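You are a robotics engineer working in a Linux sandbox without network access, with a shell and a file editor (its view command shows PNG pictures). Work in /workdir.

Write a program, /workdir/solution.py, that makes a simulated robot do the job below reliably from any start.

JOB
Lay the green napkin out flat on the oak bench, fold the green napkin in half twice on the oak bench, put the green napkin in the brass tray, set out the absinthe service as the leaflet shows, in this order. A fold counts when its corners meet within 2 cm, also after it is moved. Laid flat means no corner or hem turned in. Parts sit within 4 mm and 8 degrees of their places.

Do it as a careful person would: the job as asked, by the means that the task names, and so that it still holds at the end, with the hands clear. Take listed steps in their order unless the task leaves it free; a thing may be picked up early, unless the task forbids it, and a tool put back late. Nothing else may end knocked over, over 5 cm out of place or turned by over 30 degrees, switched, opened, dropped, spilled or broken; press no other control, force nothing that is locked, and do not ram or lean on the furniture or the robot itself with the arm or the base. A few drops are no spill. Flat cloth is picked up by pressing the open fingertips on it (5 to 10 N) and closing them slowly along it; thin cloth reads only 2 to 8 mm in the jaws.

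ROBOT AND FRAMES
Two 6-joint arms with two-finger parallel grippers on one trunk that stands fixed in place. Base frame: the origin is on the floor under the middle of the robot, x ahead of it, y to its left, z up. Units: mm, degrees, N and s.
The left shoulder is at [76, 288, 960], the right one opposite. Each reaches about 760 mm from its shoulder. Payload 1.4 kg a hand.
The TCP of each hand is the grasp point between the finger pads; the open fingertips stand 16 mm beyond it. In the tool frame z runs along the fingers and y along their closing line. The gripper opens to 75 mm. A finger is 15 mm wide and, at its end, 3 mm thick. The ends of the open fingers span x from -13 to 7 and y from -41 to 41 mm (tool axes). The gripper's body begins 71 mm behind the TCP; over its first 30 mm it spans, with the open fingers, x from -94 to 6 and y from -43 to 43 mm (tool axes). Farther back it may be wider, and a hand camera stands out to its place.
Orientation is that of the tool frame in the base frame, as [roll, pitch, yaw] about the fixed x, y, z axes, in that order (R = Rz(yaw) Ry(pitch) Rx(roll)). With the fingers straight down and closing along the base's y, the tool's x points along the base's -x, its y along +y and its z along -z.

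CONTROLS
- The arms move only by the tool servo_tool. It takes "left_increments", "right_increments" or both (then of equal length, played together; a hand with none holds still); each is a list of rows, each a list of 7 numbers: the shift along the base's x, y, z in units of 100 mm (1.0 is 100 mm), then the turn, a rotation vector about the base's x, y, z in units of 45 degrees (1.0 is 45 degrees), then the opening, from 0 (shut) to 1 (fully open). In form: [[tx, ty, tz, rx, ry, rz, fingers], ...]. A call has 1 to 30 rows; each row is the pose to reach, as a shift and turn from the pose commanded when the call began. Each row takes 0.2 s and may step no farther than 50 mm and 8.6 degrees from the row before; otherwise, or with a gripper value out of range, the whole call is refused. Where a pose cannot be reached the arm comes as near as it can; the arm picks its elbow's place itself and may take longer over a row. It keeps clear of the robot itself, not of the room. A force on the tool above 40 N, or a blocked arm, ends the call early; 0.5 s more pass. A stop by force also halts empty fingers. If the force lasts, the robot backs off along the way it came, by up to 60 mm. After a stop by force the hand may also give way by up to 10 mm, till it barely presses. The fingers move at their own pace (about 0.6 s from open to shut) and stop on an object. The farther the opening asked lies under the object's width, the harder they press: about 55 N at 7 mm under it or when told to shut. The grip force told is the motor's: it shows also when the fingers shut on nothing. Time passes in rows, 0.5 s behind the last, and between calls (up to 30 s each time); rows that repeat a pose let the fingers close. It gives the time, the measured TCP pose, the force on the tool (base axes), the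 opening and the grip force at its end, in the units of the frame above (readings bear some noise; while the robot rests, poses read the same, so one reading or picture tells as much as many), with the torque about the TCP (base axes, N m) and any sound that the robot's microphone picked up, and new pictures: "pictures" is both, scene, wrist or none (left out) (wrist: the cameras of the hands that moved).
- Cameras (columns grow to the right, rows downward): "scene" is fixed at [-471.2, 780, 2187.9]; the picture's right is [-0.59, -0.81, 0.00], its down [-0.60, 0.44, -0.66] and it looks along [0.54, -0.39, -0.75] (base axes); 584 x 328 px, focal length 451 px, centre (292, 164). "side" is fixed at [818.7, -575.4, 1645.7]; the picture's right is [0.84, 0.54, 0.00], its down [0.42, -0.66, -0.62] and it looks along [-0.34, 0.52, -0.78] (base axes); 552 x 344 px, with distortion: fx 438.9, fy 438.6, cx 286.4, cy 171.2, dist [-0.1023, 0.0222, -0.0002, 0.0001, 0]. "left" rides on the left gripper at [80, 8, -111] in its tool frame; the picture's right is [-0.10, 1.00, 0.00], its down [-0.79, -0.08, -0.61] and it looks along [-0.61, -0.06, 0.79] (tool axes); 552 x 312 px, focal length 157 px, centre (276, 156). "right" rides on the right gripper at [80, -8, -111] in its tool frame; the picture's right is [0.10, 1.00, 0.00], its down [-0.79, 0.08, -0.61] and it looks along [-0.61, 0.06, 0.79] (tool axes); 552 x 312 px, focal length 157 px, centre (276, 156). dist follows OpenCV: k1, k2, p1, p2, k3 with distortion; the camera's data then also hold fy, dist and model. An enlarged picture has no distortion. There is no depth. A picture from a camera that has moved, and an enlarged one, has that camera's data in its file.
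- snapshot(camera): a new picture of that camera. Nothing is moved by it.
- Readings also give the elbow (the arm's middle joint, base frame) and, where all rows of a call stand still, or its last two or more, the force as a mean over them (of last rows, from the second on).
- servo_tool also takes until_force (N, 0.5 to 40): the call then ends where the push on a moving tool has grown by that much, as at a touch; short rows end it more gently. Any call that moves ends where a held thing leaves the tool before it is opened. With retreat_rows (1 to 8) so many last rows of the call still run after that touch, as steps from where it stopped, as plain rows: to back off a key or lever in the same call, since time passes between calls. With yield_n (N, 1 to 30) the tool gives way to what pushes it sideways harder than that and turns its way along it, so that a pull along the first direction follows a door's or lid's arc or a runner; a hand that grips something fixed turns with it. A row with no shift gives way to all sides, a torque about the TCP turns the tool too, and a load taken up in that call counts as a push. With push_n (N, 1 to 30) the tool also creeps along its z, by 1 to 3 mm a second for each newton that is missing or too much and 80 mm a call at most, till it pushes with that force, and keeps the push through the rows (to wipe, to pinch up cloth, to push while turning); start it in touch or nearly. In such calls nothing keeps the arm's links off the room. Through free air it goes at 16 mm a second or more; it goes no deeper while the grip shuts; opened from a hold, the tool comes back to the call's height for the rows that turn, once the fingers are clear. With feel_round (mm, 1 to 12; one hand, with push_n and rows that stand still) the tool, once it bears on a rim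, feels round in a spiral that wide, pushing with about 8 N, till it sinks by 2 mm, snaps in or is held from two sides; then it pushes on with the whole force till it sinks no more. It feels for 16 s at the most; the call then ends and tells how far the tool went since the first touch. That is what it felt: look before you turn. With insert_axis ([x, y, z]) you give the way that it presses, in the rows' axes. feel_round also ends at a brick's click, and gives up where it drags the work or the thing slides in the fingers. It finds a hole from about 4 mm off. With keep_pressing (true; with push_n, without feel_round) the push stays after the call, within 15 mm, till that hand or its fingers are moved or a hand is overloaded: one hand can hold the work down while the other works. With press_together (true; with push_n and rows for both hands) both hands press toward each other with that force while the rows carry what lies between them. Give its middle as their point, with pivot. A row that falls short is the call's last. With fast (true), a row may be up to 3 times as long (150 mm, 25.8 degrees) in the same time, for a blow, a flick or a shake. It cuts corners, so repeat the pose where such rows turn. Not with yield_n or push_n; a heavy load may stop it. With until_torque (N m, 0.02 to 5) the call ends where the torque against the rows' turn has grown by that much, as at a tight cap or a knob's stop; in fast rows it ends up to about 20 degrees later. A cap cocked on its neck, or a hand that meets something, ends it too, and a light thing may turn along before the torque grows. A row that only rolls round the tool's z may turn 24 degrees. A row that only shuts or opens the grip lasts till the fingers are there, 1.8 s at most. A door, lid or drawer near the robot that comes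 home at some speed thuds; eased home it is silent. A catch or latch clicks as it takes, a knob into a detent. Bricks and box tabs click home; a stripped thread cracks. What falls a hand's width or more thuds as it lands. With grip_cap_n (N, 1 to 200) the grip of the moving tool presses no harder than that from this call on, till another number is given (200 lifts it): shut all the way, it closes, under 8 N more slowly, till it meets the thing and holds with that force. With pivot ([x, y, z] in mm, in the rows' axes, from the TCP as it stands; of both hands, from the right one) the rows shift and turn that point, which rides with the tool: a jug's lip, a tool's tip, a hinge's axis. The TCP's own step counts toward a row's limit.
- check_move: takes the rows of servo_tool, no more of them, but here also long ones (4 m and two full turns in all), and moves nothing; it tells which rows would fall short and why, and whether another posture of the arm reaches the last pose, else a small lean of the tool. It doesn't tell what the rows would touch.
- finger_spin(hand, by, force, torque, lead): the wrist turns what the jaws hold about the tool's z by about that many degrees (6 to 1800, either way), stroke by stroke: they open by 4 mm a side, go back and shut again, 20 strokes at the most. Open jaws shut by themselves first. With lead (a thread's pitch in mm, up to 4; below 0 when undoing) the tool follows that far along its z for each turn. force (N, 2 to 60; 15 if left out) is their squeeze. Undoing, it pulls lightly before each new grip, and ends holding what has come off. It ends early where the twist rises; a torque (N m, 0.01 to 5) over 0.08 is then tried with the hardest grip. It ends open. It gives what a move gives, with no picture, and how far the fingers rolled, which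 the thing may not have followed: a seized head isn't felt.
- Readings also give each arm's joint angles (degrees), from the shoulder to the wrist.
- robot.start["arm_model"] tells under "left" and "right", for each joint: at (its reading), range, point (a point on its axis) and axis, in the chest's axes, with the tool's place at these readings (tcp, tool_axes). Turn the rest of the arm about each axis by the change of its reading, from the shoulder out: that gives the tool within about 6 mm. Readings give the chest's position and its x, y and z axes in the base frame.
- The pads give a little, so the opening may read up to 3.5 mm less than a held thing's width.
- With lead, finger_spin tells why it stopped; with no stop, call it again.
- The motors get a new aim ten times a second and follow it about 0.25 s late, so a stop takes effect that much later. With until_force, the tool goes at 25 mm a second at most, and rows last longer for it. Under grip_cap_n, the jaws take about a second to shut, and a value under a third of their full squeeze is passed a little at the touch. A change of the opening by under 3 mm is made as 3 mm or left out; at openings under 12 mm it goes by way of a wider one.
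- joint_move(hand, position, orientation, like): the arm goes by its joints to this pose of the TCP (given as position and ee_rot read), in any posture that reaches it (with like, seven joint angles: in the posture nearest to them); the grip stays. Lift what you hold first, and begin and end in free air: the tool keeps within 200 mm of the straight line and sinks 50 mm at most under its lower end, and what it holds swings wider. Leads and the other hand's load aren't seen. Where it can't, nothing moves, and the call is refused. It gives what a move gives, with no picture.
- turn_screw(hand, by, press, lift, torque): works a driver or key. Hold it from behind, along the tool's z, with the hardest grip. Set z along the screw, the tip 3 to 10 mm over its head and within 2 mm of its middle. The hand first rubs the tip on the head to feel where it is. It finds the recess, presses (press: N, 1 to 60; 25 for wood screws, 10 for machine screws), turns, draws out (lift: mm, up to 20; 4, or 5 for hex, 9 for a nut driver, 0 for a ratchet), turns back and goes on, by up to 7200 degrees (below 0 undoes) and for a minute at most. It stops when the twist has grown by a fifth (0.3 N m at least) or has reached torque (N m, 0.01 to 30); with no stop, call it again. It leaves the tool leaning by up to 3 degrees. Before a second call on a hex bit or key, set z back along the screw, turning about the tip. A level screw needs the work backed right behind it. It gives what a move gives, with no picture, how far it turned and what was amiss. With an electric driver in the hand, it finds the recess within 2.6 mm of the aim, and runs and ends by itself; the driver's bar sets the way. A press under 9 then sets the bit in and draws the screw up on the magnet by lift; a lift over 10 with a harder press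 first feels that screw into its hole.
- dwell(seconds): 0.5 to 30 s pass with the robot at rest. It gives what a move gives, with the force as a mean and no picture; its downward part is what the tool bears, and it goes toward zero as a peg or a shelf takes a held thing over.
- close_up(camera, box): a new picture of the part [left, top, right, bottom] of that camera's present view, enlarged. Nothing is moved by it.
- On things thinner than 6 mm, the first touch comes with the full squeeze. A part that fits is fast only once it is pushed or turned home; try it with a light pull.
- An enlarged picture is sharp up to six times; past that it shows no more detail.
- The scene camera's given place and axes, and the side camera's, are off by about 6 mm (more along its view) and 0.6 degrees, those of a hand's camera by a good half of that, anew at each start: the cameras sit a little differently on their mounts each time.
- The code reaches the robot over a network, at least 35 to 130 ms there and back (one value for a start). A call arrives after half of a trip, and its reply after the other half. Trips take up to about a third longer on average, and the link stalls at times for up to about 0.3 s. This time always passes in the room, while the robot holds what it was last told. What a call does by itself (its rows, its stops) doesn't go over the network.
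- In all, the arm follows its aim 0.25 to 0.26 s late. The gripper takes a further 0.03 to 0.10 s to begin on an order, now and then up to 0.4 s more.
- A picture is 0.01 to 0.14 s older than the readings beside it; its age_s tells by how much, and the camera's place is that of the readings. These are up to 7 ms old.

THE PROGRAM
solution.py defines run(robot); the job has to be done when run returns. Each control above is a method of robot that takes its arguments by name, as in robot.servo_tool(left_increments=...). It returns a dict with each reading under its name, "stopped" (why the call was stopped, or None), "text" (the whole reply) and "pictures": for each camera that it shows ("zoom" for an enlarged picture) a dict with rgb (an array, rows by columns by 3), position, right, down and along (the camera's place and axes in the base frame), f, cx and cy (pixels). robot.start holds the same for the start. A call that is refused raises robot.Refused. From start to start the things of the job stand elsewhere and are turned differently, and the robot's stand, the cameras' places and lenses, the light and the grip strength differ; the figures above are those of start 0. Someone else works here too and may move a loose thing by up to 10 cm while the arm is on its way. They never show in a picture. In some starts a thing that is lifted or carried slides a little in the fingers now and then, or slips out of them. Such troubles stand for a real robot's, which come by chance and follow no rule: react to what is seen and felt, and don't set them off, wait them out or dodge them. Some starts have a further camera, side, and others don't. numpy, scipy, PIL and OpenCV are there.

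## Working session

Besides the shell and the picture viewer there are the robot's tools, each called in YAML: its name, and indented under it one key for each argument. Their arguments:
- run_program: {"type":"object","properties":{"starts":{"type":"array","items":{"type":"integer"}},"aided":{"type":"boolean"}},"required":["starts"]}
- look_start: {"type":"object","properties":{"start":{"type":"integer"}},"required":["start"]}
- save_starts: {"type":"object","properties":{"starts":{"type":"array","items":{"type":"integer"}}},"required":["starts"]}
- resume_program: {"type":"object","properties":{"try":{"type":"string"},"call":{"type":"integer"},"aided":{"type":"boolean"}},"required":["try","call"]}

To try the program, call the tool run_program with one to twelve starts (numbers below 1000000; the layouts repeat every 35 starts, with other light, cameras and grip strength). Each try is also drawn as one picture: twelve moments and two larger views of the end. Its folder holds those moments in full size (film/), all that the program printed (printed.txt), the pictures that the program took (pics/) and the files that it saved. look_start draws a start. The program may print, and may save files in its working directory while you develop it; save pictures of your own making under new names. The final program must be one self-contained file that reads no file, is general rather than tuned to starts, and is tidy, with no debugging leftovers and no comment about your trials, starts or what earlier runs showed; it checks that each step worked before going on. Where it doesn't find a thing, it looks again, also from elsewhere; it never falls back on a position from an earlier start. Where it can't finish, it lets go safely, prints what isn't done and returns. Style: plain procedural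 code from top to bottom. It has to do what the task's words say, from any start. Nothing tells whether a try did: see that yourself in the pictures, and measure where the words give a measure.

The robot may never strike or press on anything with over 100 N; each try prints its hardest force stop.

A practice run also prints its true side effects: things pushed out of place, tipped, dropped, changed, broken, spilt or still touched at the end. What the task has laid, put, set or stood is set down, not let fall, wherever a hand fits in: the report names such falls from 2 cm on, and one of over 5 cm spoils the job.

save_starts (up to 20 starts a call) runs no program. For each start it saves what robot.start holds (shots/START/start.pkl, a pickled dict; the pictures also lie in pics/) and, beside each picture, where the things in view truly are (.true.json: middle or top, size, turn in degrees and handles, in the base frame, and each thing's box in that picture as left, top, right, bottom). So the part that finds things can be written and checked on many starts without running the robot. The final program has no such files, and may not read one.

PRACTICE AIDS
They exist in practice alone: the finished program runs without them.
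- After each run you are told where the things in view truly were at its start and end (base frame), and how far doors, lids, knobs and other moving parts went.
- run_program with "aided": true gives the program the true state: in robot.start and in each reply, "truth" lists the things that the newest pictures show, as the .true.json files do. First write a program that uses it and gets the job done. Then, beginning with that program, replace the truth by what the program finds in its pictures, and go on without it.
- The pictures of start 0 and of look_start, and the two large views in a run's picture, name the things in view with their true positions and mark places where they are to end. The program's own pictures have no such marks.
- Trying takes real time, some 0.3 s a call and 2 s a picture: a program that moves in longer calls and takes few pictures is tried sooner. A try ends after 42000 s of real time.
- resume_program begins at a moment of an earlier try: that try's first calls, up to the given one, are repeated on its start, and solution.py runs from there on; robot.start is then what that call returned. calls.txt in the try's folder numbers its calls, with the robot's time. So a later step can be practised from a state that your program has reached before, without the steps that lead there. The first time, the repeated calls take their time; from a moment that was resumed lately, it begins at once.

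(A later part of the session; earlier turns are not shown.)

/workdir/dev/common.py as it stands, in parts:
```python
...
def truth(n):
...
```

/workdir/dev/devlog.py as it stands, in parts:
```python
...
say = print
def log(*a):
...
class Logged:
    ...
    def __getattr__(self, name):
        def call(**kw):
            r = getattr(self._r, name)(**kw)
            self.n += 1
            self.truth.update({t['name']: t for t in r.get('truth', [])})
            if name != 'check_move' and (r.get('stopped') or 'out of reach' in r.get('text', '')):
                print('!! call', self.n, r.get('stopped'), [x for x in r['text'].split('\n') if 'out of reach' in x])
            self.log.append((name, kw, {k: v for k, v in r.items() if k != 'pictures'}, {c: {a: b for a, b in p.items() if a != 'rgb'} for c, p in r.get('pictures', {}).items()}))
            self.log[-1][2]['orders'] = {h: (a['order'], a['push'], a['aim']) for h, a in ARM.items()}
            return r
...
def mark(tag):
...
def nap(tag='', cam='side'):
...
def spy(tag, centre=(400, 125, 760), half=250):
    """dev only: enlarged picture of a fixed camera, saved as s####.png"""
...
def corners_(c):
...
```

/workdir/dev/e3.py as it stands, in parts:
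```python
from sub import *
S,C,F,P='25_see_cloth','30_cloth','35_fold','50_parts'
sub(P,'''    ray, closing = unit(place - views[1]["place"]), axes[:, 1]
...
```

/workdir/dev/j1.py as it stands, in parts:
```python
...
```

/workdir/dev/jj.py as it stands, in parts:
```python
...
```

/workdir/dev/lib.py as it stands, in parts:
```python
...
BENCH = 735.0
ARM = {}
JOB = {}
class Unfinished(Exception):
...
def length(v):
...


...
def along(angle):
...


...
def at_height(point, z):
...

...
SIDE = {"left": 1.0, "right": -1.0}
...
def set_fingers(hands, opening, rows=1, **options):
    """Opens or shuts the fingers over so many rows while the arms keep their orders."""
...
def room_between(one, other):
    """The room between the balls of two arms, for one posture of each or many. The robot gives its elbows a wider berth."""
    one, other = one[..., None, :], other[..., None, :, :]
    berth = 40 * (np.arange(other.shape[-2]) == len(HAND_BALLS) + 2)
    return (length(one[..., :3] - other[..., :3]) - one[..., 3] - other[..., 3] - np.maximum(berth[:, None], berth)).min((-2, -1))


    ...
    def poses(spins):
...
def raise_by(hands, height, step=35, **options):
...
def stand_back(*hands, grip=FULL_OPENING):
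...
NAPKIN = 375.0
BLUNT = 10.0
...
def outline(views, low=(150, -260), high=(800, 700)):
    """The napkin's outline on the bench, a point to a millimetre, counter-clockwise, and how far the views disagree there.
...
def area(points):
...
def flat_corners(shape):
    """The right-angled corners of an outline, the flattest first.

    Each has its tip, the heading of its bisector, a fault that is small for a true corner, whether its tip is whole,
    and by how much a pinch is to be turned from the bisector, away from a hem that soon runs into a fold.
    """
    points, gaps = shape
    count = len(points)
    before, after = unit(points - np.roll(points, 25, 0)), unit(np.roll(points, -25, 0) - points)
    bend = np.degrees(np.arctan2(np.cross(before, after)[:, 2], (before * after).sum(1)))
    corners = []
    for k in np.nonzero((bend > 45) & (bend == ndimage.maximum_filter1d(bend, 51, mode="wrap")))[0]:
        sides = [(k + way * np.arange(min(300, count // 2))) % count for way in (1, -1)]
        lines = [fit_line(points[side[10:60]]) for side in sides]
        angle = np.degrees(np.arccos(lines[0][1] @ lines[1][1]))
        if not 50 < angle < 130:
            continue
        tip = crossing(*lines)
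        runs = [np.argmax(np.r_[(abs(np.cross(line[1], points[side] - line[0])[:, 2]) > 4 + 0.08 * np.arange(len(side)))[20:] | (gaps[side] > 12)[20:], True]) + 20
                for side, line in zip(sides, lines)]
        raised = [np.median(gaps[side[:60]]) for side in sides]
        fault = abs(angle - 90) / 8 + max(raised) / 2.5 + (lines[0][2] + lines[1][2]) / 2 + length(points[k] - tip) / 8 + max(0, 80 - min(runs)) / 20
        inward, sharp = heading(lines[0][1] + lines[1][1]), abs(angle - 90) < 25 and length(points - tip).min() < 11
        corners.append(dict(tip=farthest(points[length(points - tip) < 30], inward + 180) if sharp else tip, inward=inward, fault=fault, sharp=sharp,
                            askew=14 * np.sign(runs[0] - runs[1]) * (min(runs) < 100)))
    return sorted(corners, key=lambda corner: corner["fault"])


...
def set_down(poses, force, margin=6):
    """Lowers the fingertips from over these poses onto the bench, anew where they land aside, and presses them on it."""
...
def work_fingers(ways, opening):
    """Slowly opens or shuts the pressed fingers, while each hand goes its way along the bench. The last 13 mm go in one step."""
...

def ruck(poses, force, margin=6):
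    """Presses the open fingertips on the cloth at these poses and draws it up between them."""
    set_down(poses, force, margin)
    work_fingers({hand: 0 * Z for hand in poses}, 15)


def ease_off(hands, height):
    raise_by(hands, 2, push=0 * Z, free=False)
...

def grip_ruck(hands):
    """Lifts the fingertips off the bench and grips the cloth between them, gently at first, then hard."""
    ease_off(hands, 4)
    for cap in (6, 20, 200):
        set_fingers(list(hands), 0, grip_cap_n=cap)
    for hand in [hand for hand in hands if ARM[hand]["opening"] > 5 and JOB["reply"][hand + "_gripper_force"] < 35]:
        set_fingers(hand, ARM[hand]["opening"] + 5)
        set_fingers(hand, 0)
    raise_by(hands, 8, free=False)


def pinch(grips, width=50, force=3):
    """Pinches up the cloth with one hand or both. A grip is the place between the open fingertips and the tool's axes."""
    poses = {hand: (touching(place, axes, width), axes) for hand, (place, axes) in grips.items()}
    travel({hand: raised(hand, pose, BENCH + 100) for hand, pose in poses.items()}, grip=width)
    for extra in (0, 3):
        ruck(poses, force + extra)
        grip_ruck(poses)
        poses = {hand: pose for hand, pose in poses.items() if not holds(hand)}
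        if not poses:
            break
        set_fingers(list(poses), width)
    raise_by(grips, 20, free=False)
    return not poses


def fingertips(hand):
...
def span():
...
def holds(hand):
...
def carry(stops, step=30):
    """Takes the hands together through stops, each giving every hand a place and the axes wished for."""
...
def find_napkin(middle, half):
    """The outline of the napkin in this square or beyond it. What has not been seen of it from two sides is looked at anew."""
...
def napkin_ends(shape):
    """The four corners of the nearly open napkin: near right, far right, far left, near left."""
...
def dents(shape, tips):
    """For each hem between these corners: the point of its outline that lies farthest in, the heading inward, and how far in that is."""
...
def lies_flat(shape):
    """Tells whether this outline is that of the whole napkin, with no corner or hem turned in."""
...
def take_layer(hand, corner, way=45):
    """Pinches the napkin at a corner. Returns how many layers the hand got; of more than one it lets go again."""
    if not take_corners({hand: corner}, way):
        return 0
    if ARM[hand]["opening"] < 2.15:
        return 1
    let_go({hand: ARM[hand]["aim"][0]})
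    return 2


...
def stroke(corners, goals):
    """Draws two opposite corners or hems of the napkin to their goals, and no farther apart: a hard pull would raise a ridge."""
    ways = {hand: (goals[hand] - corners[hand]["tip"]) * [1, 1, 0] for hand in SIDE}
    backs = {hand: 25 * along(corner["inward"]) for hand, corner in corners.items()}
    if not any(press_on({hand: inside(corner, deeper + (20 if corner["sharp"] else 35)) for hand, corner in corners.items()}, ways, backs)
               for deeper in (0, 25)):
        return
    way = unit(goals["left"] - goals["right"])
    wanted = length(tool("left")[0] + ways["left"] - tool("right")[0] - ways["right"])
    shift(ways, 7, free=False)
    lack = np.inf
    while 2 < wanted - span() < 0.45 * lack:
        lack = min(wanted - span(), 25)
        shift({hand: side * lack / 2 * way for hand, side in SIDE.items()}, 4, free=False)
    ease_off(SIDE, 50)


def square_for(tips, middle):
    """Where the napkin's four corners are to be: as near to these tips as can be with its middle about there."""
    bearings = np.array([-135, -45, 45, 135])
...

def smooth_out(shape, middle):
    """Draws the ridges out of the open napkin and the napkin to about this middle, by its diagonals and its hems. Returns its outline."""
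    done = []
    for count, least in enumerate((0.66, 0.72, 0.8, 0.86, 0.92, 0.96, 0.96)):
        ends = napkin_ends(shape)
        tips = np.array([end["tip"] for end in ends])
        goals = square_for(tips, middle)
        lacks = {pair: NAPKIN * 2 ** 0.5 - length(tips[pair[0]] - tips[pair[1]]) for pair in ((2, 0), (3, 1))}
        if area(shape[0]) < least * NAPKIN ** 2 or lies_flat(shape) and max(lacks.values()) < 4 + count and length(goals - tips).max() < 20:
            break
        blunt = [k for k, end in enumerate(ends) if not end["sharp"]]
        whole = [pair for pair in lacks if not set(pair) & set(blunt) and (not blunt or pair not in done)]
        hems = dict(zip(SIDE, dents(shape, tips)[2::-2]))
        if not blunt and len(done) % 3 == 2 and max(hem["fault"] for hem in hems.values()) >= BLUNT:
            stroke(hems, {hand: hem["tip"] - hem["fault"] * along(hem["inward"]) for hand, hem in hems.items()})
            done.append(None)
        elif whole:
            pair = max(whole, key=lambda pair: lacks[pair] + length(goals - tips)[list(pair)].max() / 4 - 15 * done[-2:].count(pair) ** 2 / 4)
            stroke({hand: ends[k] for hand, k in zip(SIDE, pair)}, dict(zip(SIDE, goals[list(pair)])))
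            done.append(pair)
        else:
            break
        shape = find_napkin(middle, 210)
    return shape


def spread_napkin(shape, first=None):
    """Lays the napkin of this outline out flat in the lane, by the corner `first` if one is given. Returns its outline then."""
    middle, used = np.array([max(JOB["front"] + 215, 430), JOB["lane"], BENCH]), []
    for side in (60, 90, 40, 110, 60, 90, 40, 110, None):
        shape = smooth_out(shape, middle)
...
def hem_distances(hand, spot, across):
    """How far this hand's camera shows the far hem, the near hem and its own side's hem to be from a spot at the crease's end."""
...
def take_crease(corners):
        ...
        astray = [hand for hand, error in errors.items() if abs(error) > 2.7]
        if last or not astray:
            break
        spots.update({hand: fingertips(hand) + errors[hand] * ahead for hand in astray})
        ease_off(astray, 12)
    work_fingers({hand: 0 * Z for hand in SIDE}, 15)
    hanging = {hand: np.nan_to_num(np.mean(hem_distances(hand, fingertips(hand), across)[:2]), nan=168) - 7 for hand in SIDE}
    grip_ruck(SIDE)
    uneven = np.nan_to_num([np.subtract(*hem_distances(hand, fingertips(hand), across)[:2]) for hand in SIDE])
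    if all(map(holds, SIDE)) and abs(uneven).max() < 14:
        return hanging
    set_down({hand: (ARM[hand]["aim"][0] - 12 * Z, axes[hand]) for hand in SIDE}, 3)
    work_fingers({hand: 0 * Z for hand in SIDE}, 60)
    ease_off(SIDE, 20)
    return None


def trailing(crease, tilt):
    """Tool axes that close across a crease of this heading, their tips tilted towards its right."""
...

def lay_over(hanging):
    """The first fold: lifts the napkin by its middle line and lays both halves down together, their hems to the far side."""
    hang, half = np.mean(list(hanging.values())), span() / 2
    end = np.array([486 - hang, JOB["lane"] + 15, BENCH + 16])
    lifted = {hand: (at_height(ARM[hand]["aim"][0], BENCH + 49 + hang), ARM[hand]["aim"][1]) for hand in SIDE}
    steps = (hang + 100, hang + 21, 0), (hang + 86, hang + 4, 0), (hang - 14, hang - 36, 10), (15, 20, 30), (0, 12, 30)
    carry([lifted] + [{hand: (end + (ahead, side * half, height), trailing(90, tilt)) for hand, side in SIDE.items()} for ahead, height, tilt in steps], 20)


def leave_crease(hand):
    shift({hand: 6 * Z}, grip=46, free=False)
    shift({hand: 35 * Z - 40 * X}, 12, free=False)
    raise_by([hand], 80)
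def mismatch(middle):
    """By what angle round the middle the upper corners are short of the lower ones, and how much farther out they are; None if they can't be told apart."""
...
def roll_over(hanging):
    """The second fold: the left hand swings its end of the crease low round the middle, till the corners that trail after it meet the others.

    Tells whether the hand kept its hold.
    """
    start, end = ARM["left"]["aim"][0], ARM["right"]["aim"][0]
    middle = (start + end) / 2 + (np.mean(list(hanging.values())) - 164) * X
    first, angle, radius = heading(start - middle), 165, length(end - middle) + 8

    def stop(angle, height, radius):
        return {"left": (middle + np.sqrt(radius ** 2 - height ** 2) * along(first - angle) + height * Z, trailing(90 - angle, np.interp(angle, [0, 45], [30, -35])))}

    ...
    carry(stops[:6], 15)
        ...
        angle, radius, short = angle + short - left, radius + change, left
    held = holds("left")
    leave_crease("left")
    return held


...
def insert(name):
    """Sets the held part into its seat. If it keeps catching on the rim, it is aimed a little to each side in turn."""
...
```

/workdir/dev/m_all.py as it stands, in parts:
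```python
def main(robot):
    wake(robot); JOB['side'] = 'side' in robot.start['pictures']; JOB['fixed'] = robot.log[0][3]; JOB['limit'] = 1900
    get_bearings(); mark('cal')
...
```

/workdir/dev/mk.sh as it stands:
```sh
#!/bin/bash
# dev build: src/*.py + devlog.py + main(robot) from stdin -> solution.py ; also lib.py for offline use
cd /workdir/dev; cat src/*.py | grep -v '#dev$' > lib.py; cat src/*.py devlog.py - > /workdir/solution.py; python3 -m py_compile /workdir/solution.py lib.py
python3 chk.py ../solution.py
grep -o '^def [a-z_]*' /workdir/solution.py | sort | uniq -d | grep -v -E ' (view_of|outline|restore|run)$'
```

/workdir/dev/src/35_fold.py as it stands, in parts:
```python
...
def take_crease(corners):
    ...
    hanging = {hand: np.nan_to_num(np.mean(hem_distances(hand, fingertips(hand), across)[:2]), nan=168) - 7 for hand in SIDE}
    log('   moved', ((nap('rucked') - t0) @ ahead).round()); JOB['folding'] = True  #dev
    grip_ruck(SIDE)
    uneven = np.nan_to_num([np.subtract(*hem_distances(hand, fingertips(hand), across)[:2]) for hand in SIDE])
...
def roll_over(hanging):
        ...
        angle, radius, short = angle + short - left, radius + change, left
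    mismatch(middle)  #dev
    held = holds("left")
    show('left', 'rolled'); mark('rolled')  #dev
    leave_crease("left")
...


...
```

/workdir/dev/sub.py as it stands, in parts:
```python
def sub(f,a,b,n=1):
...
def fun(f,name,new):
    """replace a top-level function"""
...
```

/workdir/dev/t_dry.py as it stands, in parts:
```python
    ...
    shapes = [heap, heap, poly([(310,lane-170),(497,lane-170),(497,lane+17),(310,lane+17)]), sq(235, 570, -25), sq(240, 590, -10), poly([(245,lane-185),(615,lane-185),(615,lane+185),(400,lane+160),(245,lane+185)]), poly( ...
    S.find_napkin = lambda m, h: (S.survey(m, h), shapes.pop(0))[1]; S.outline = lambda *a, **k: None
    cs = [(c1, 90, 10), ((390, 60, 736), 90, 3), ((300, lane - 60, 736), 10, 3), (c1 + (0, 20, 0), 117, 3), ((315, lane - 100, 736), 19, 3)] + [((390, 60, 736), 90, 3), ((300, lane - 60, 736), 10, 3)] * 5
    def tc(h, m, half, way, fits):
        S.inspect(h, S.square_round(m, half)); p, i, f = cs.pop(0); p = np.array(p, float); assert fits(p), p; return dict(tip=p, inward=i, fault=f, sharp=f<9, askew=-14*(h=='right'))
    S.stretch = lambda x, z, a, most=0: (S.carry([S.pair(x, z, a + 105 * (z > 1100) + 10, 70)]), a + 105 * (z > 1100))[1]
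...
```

```bash
cd /workdir/dev; cp -r src src_old13; python3 - <<'E'
from sub import *
sub('devlog','''            r = getattr(self._r, name)(**kw)
''','''            t = time.time(); r = getattr(self._r, name)(**kw); r['real'] = (t - T0, time.time() - t)
''')
sub('10_arm','berth = 40 *','berth = 30 *')
sub('25_see_cloth','askew=14 * np.sign(runs[0] - runs[1]) * (min(runs) < 100)))','askew=np.clip(runs[0] - runs[1], -36, 36) * (min(runs) < 100)))')
sub('30_cloth','''def ruck(poses, force, margin=6):
    """Presses the open fingertips on the cloth at these poses and draws it up between them."""
    set_down(poses, force, margin)
    work_fingers({hand: 0 * Z for hand in poses}, 15)


''','')
fun('30_cloth','grip_ruck','''def grip_ruck(hands):
    """Lifts the fingertips off the bench and grips the cloth between them, gently at first, then hard, and notes how thick it is."""
    ease_off(hands, 4)
    for cap in (6, 20, 200):
        for hand in hands:
            ARM[hand]["thickness"] = ARM[hand]["opening"]
        set_fingers(list(hands), 0, grip_cap_n=cap)
    for hand in [hand for hand in hands if ARM[hand]["opening"] > 5 and JOB["reply"][hand + "_gripper_force"] < 35]:
        log('   snap', hand, ARM[hand]['opening'])  #dev
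        set_fingers(hand, ARM[hand]["opening"] + 5)
        set_fingers(hand, 0)
    raise_by(hands, 8, free=False)''')
sub('30_cloth','''def pinch(grips, width=50, force=3):
    """Pinches up the cloth with one hand or both. A grip is the place between the open fingertips and the tool's axes."""''','''def pinch(grips, width=50, force=3.5):
    """Pinches up the cloth with one hand or both: the inner finger pins it and the outer one sweeps it up.

    A grip is the place between the open fingertips and the tool's axes.
    """''')
sub('30_cloth','''        ruck(poses, force + extra)
''','''        set_down(poses, force + extra)
        work_fingers({hand: ARM[hand]["inner"] * axes[:, 1] * (width - 15) / 2 * JOB.get('sweep', 1) for hand, (_, axes) in poses.items()}, 15)
''')
sub('30_cloth','''    if ARM[hand]["opening"] < 2.15:''','''    if ARM[hand]["opening"] < 2.35 and not 2.45 < ARM[hand]["thickness"] < 5:''')
# strokes
sub('30_cloth','''    """Draws two opposite corners or hems of the napkin to their goals, and no farther apart: a hard pull would raise a ridge."""''','''    """Draws two opposite corners or hems of the napkin to their goals, and no farther apart: a hard pull would raise a ridge.

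    Tells whether the arms could get at them.
    """''')
sub('30_cloth','''               for deeper in (0, 25)):
        return
''','''               for deeper in (0, 25, 50)):
        return False
''')
sub('30_cloth','''    ease_off(SIDE, 50)


def square_for''','''    ease_off(SIDE, 50)
    return True


def square_for''')
fun('30_cloth','smooth_out','''def smooth_out(shape, middle):
    """Draws the ridges out of the open napkin and the napkin to about this middle, by its diagonals and its hems. Returns its outline.

    A diagonal is left alone if one of its corners is turned in; such a corner looks blunt, or the pull on it narrows the napkin.
    """
    done, spoilt = [], set()
    for count, least in enumerate((0.66, 0.72, 0.8, 0.86, 0.92, 0.96, 0.96)):
        ends = napkin_ends(shape)
        tips = np.array([end["tip"] for end in ends])
        goals = square_for(tips, middle)
        lacks = {pair: NAPKIN * 2 ** 0.5 - length(tips[pair[0]] - tips[pair[1]]) for pair in ((2, 0), (3, 1))}
        log('   lacks', np.round(list(lacks.values())), [int(e['sharp']) for e in ends], length(goals - tips).round())  #dev
        if area(shape[0]) < least * NAPKIN ** 2 or lies_flat(shape) and max(lacks.values()) < 4 + count and length(goals - tips).max() < 20:
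            break
        spoilt |= {pair for pair in done[-1:] if done.count(pair) > 1 and lacks.get(pair, 0) > 12 and sum(lacks.values()) > 50}
        whole = [pair for pair in lacks if pair not in spoilt and all(ends[k]["sharp"] for k in pair)]
        whole.sort(key=lambda pair: 4 * done[-2:].count(pair) ** 2 - lacks[pair] - length(goals - tips)[list(pair)].max() / 4)
        options = [(pair, {hand: ends[k] for hand, k in zip(SIDE, pair)}, dict(zip(SIDE, goals[list(pair)])))
                   for pair in whole if len(whole) == 2 or pair not in done[-1:]]
        hems = dict(zip(SIDE, dents(shape, tips)[2::-2]))
        if len(whole) == 2 and len(done) % 3 == 2 and max(hem["fault"] for hem in hems.values()) >= BLUNT:
            options.insert(0, (None, hems, {hand: hem["tip"] - hem["fault"] * along(hem["inward"]) for hand, hem in hems.items()}))
        for pair, corners, places in options:
            if stroke(corners, places):
                break
        else:
            break
        corners_(spy('stroked', (420, JOB['lane'], 760), 290)); say(JOB['robot'].truth['green napkin']['lies_open'], end=' ')  #dev
        shape, done = find_napkin(middle, 210), done + [pair]
    return shape''')
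# fold
sub('35_fold','''    log('   moved', ((nap('rucked') - t0) @ ahead).round()); JOB['folding'] = True  #dev
''','')
sub('35_fold','''    uneven = np.nan_to_num([np.subtract(*hem_distances(hand, fingertips(hand), across)[:2]) for hand in SIDE])
    log('   moved', ((nap('pinched') - t0) @ ahead).round(), [ARM[h]['opening'] for h in SIDE]); mark('pinched'); say('ruck', uneven.astype(int), end='; '); JOB['folding'] = False  #dev
    if all(map(holds, SIDE)) and abs(uneven).max() < 14:''','''    log('   moved', ((nap('pinched') - t0) @ ahead).round(), [ARM[h]['opening'] for h in SIDE]); JOB['hanging'] = hanging; mark('pinched')  #dev
    if all(map(holds, SIDE)):''')
fun('35_fold','lay_over','''def lay_over(hanging):
    """The first fold: lifts the napkin by its middle line and lays both halves down together, their hems to the far side.

    The hems meet the bench at a very shallow slope, so that even curled corners are swept out.
    """
    hang, half = np.mean(list(hanging.values())), span() / 2
    lifted = {hand: (at_height(ARM[hand]["aim"][0], BENCH + 49 + hang), ARM[hand]["aim"][1]) for hand in SIDE}
    steps = (635, hang + 21, 10), (630, hang + 7, 10), (530, hang - 8, 10), (465, hang - 30, 10), (400, hang - 75, 20), (501 - hang, 20, 30), (486 - hang, 12, 30)
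    stops = [lifted] + [{hand: (np.array([x, JOB["lane"] + 15 + side * half, BENCH + 16 + height]), trailing(90, tilt)) for hand, side in SIDE.items()}
                        for x, height, tilt in steps]
    carry(stops[:2], 20); stops = stops[2:]; t = nap('hung'); log('   hang', round(hang), [(fingertips(h)[2] - t[length(t - fingertips(h)) < 250, 2]).round() for h in SIDE])  #dev
    carry(stops, 20)''')
sub('35_fold','''    mismatch(middle)  #dev
    held = holds("left")
''','''    held = holds("left")
    stand_back("right")
''')
E
grep -E "lacks" ../runs/101_start373/dev.txt; for d in ../runs/10[01]_*; do echo -n "$(( ${d##*start} % 35 )):$(grep 'mark parked' $d/dev.txt | head -1 | awk '{print $5}') "; done
```

```text
   lacks [325. 310.] [1, 1, 0, 0] [197. 126. 136. 239.]
   lacks [29. 85.] [1, 1, 1, 1] [15. 30. 53. 67.]
   lacks [68. 37.] [1, 1, 1, 1] [16.  7. 60. 48.]
   lacks [ 3. 38.] [1, 1, 1, 1] [12.  7. 18. 35.]
   lacks [41. 33.] [1, 1, 1, 1] [14.  3. 34. 35.]
   lacks [ 1. 36.] [1, 1, 1, 1] [ 9.  8. 17. 31.]
   lacks [40. 35.] [1, 1, 1, 1] [15.  2. 34. 35.]
   lacks [28. 17.] [1, 1, 1, 1] [21. 19. 12. 13.]
   lacks [4. 4.] [1, 1, 1, 1] [2. 3. 5. 7.]
0:75 1:74 2:75 3:97 4:101 5:69 6:76 7:113 8:122 9:89 10:102 15:336 20:110 21:96 22:96 23:128 24:106 25:130 26:130 27:114 28:99 29:134 30:80 31:85 
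```

```bash
cd /workdir/dev; sed -i "s/JOB\['limit'\] = 1900/JOB['limit'] = 2400; JOB['jaws'] = True/" m_all.py; python3 - <<'E'
from sub import *
sub('t_dry',"askew=-14*","askew=-36*")
sub('t_dry',"shapes.pop(0))[1]","shapes.pop(0) if len(shapes) > 1 else shapes[0])[1]")
E
./mk.sh < m_all.py; (python3 t_dry.py 0 25 2>&1 | grep -v "leeway 1 " | cut -c1-200 | tail -12); grep -E "take|carry|hang" /tmp/dry/dev.txt | cut -c1-200
```

```text
=== layout 0
heap 1 0.18    ! room -14 leeway 17 ['left', 'right'] glide:496<shift:500<stroke:1469<smooth_out:1509 {'left': array([256., 282., 750.]), 'right': array([586., -77., 730.])}
0.18 0.18 0.18 0.18 pair 1.0 0.18    ! room -14 leeway 17 ['left', 'right'] glide:496<shift:500<stroke:1469<smooth_out:1509 {'left': array([263., 298., 750.]), 'right': array([592., -58., 730.])}
0.18 0.18 0.18 
set [8, 8] set [8, 8] set [8, 8] strip [133 129 132 137]; mis 0.4 0; mis 0.4 0; fold 231/231; === layout 25
   ! room -14 leeway 16 ['left', 'right'] glide:496<shift:500<stroke:1469<smooth_out:1509 {'left': array([278., 236., 749.]), 'right': array([ 607., -123.,  730.])}
   ! room -15 leeway 17 ['left', 'right'] glide:496<shift:500<stroke:1469<smooth_out:1509 {'left': array([278., 243., 749.]), 'right': array([ 608., -115.,  729.])}
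   ! room -14 leeway 16 ['left', 'right'] glide:496<shift:500<stroke:1469<smooth_out:1509 {'left': array([278., 236., 749.]), 'right': array([ 608., -122.,  730.])}
   ! room -14 leeway 16 ['left', 'right'] glide:496<shift:500<stroke:1469<smooth_out:1509 {'left': array([278., 236., 749.]), 'right': array([ 608., -122.,  730.])}

set [8, 8] set [8, 8] set [8, 8] strip [133 129 132 137]; mis 0.4 0; mis 0.4 0; fold 231/231; 
   take 41 right lean 18 body->154 cam->-26 q=[ 60.  73.  47.  59. 108. -95.]
   take 34 left lean 24 body->100 cam->100 q=[ 36.  33. 119.  10.  74. -41.]
   carry cost 14.9
   take 22 right lean 24 body->161 cam->-19 q=[  51.   69.   58.   45.  113. -111.]
   take 35 left lean 30 body->109 cam->109 q=[ 38.  35. 119.   0.  74. -29.]
   carry cost 15.7
   take 0 left lean 0 body->-180 cam->45 q=[ 49.  52.  84.  45.  90. -86.]
   take 41 right lean 18 body->154 cam->-26 q=[ 60.  73.  47.  59. 108. -95.]
   take 34 left lean 24 body->100 cam->100 q=[ 36.  33. 119.  10.  74. -41.]
   carry cost 14.9
   take 0 left lean 0 body->-180 cam->-135 q=[  1.  22. 140.  18.  90.  46.] right lean 0 body->-180 cam->135 q=[ 43.  35. 116.  29.  90.  88.]
   carry cost 21.4
   hang 160 [array([178.]), array([180., 110.])]
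   carry cost 10.1
   take 41 right lean 18 body->154 cam->-26 q=[ 60.  73.  47.  59. 108. -95.]
   take 21 left lean 12 body->100 cam->100 q=[ 46.  44.  97.  29.  83. -34.]
   carry cost 15.4
   take 19 right lean 30 body->171 cam->171 q=[ 37.  68.  53.  37. 111.  42.]
   take 20 left lean 6 body->119 cam->119 q=[ 48.  55.  76.  43.  89. -13.]
   carry cost 16.5
   take 0 left lean 0 body->-180 cam->45 q=[ 53.  61.  65.  54.  90. -82.]
   carry cost 10.1
   take 41 right lean 18 body->154 cam->-26 q=[ 60.  73.  47.  59. 108. -95.]
   take 21 left lean 12 body->100 cam->100 q=[ 46.  44.  97.  29.  83. -34.]
   carry cost 15.4
   take 0 left lean 0 body->-180 cam->-135 q=[ 13.  22. 139.  19.  90.  58.] right lean 0 body->-180 cam->135 q=[ 35.  30. 126.  24.  90.  80.]
   carry cost 22.0
   hang 160 [array([108., 178.]), array([179., 109.])]
```

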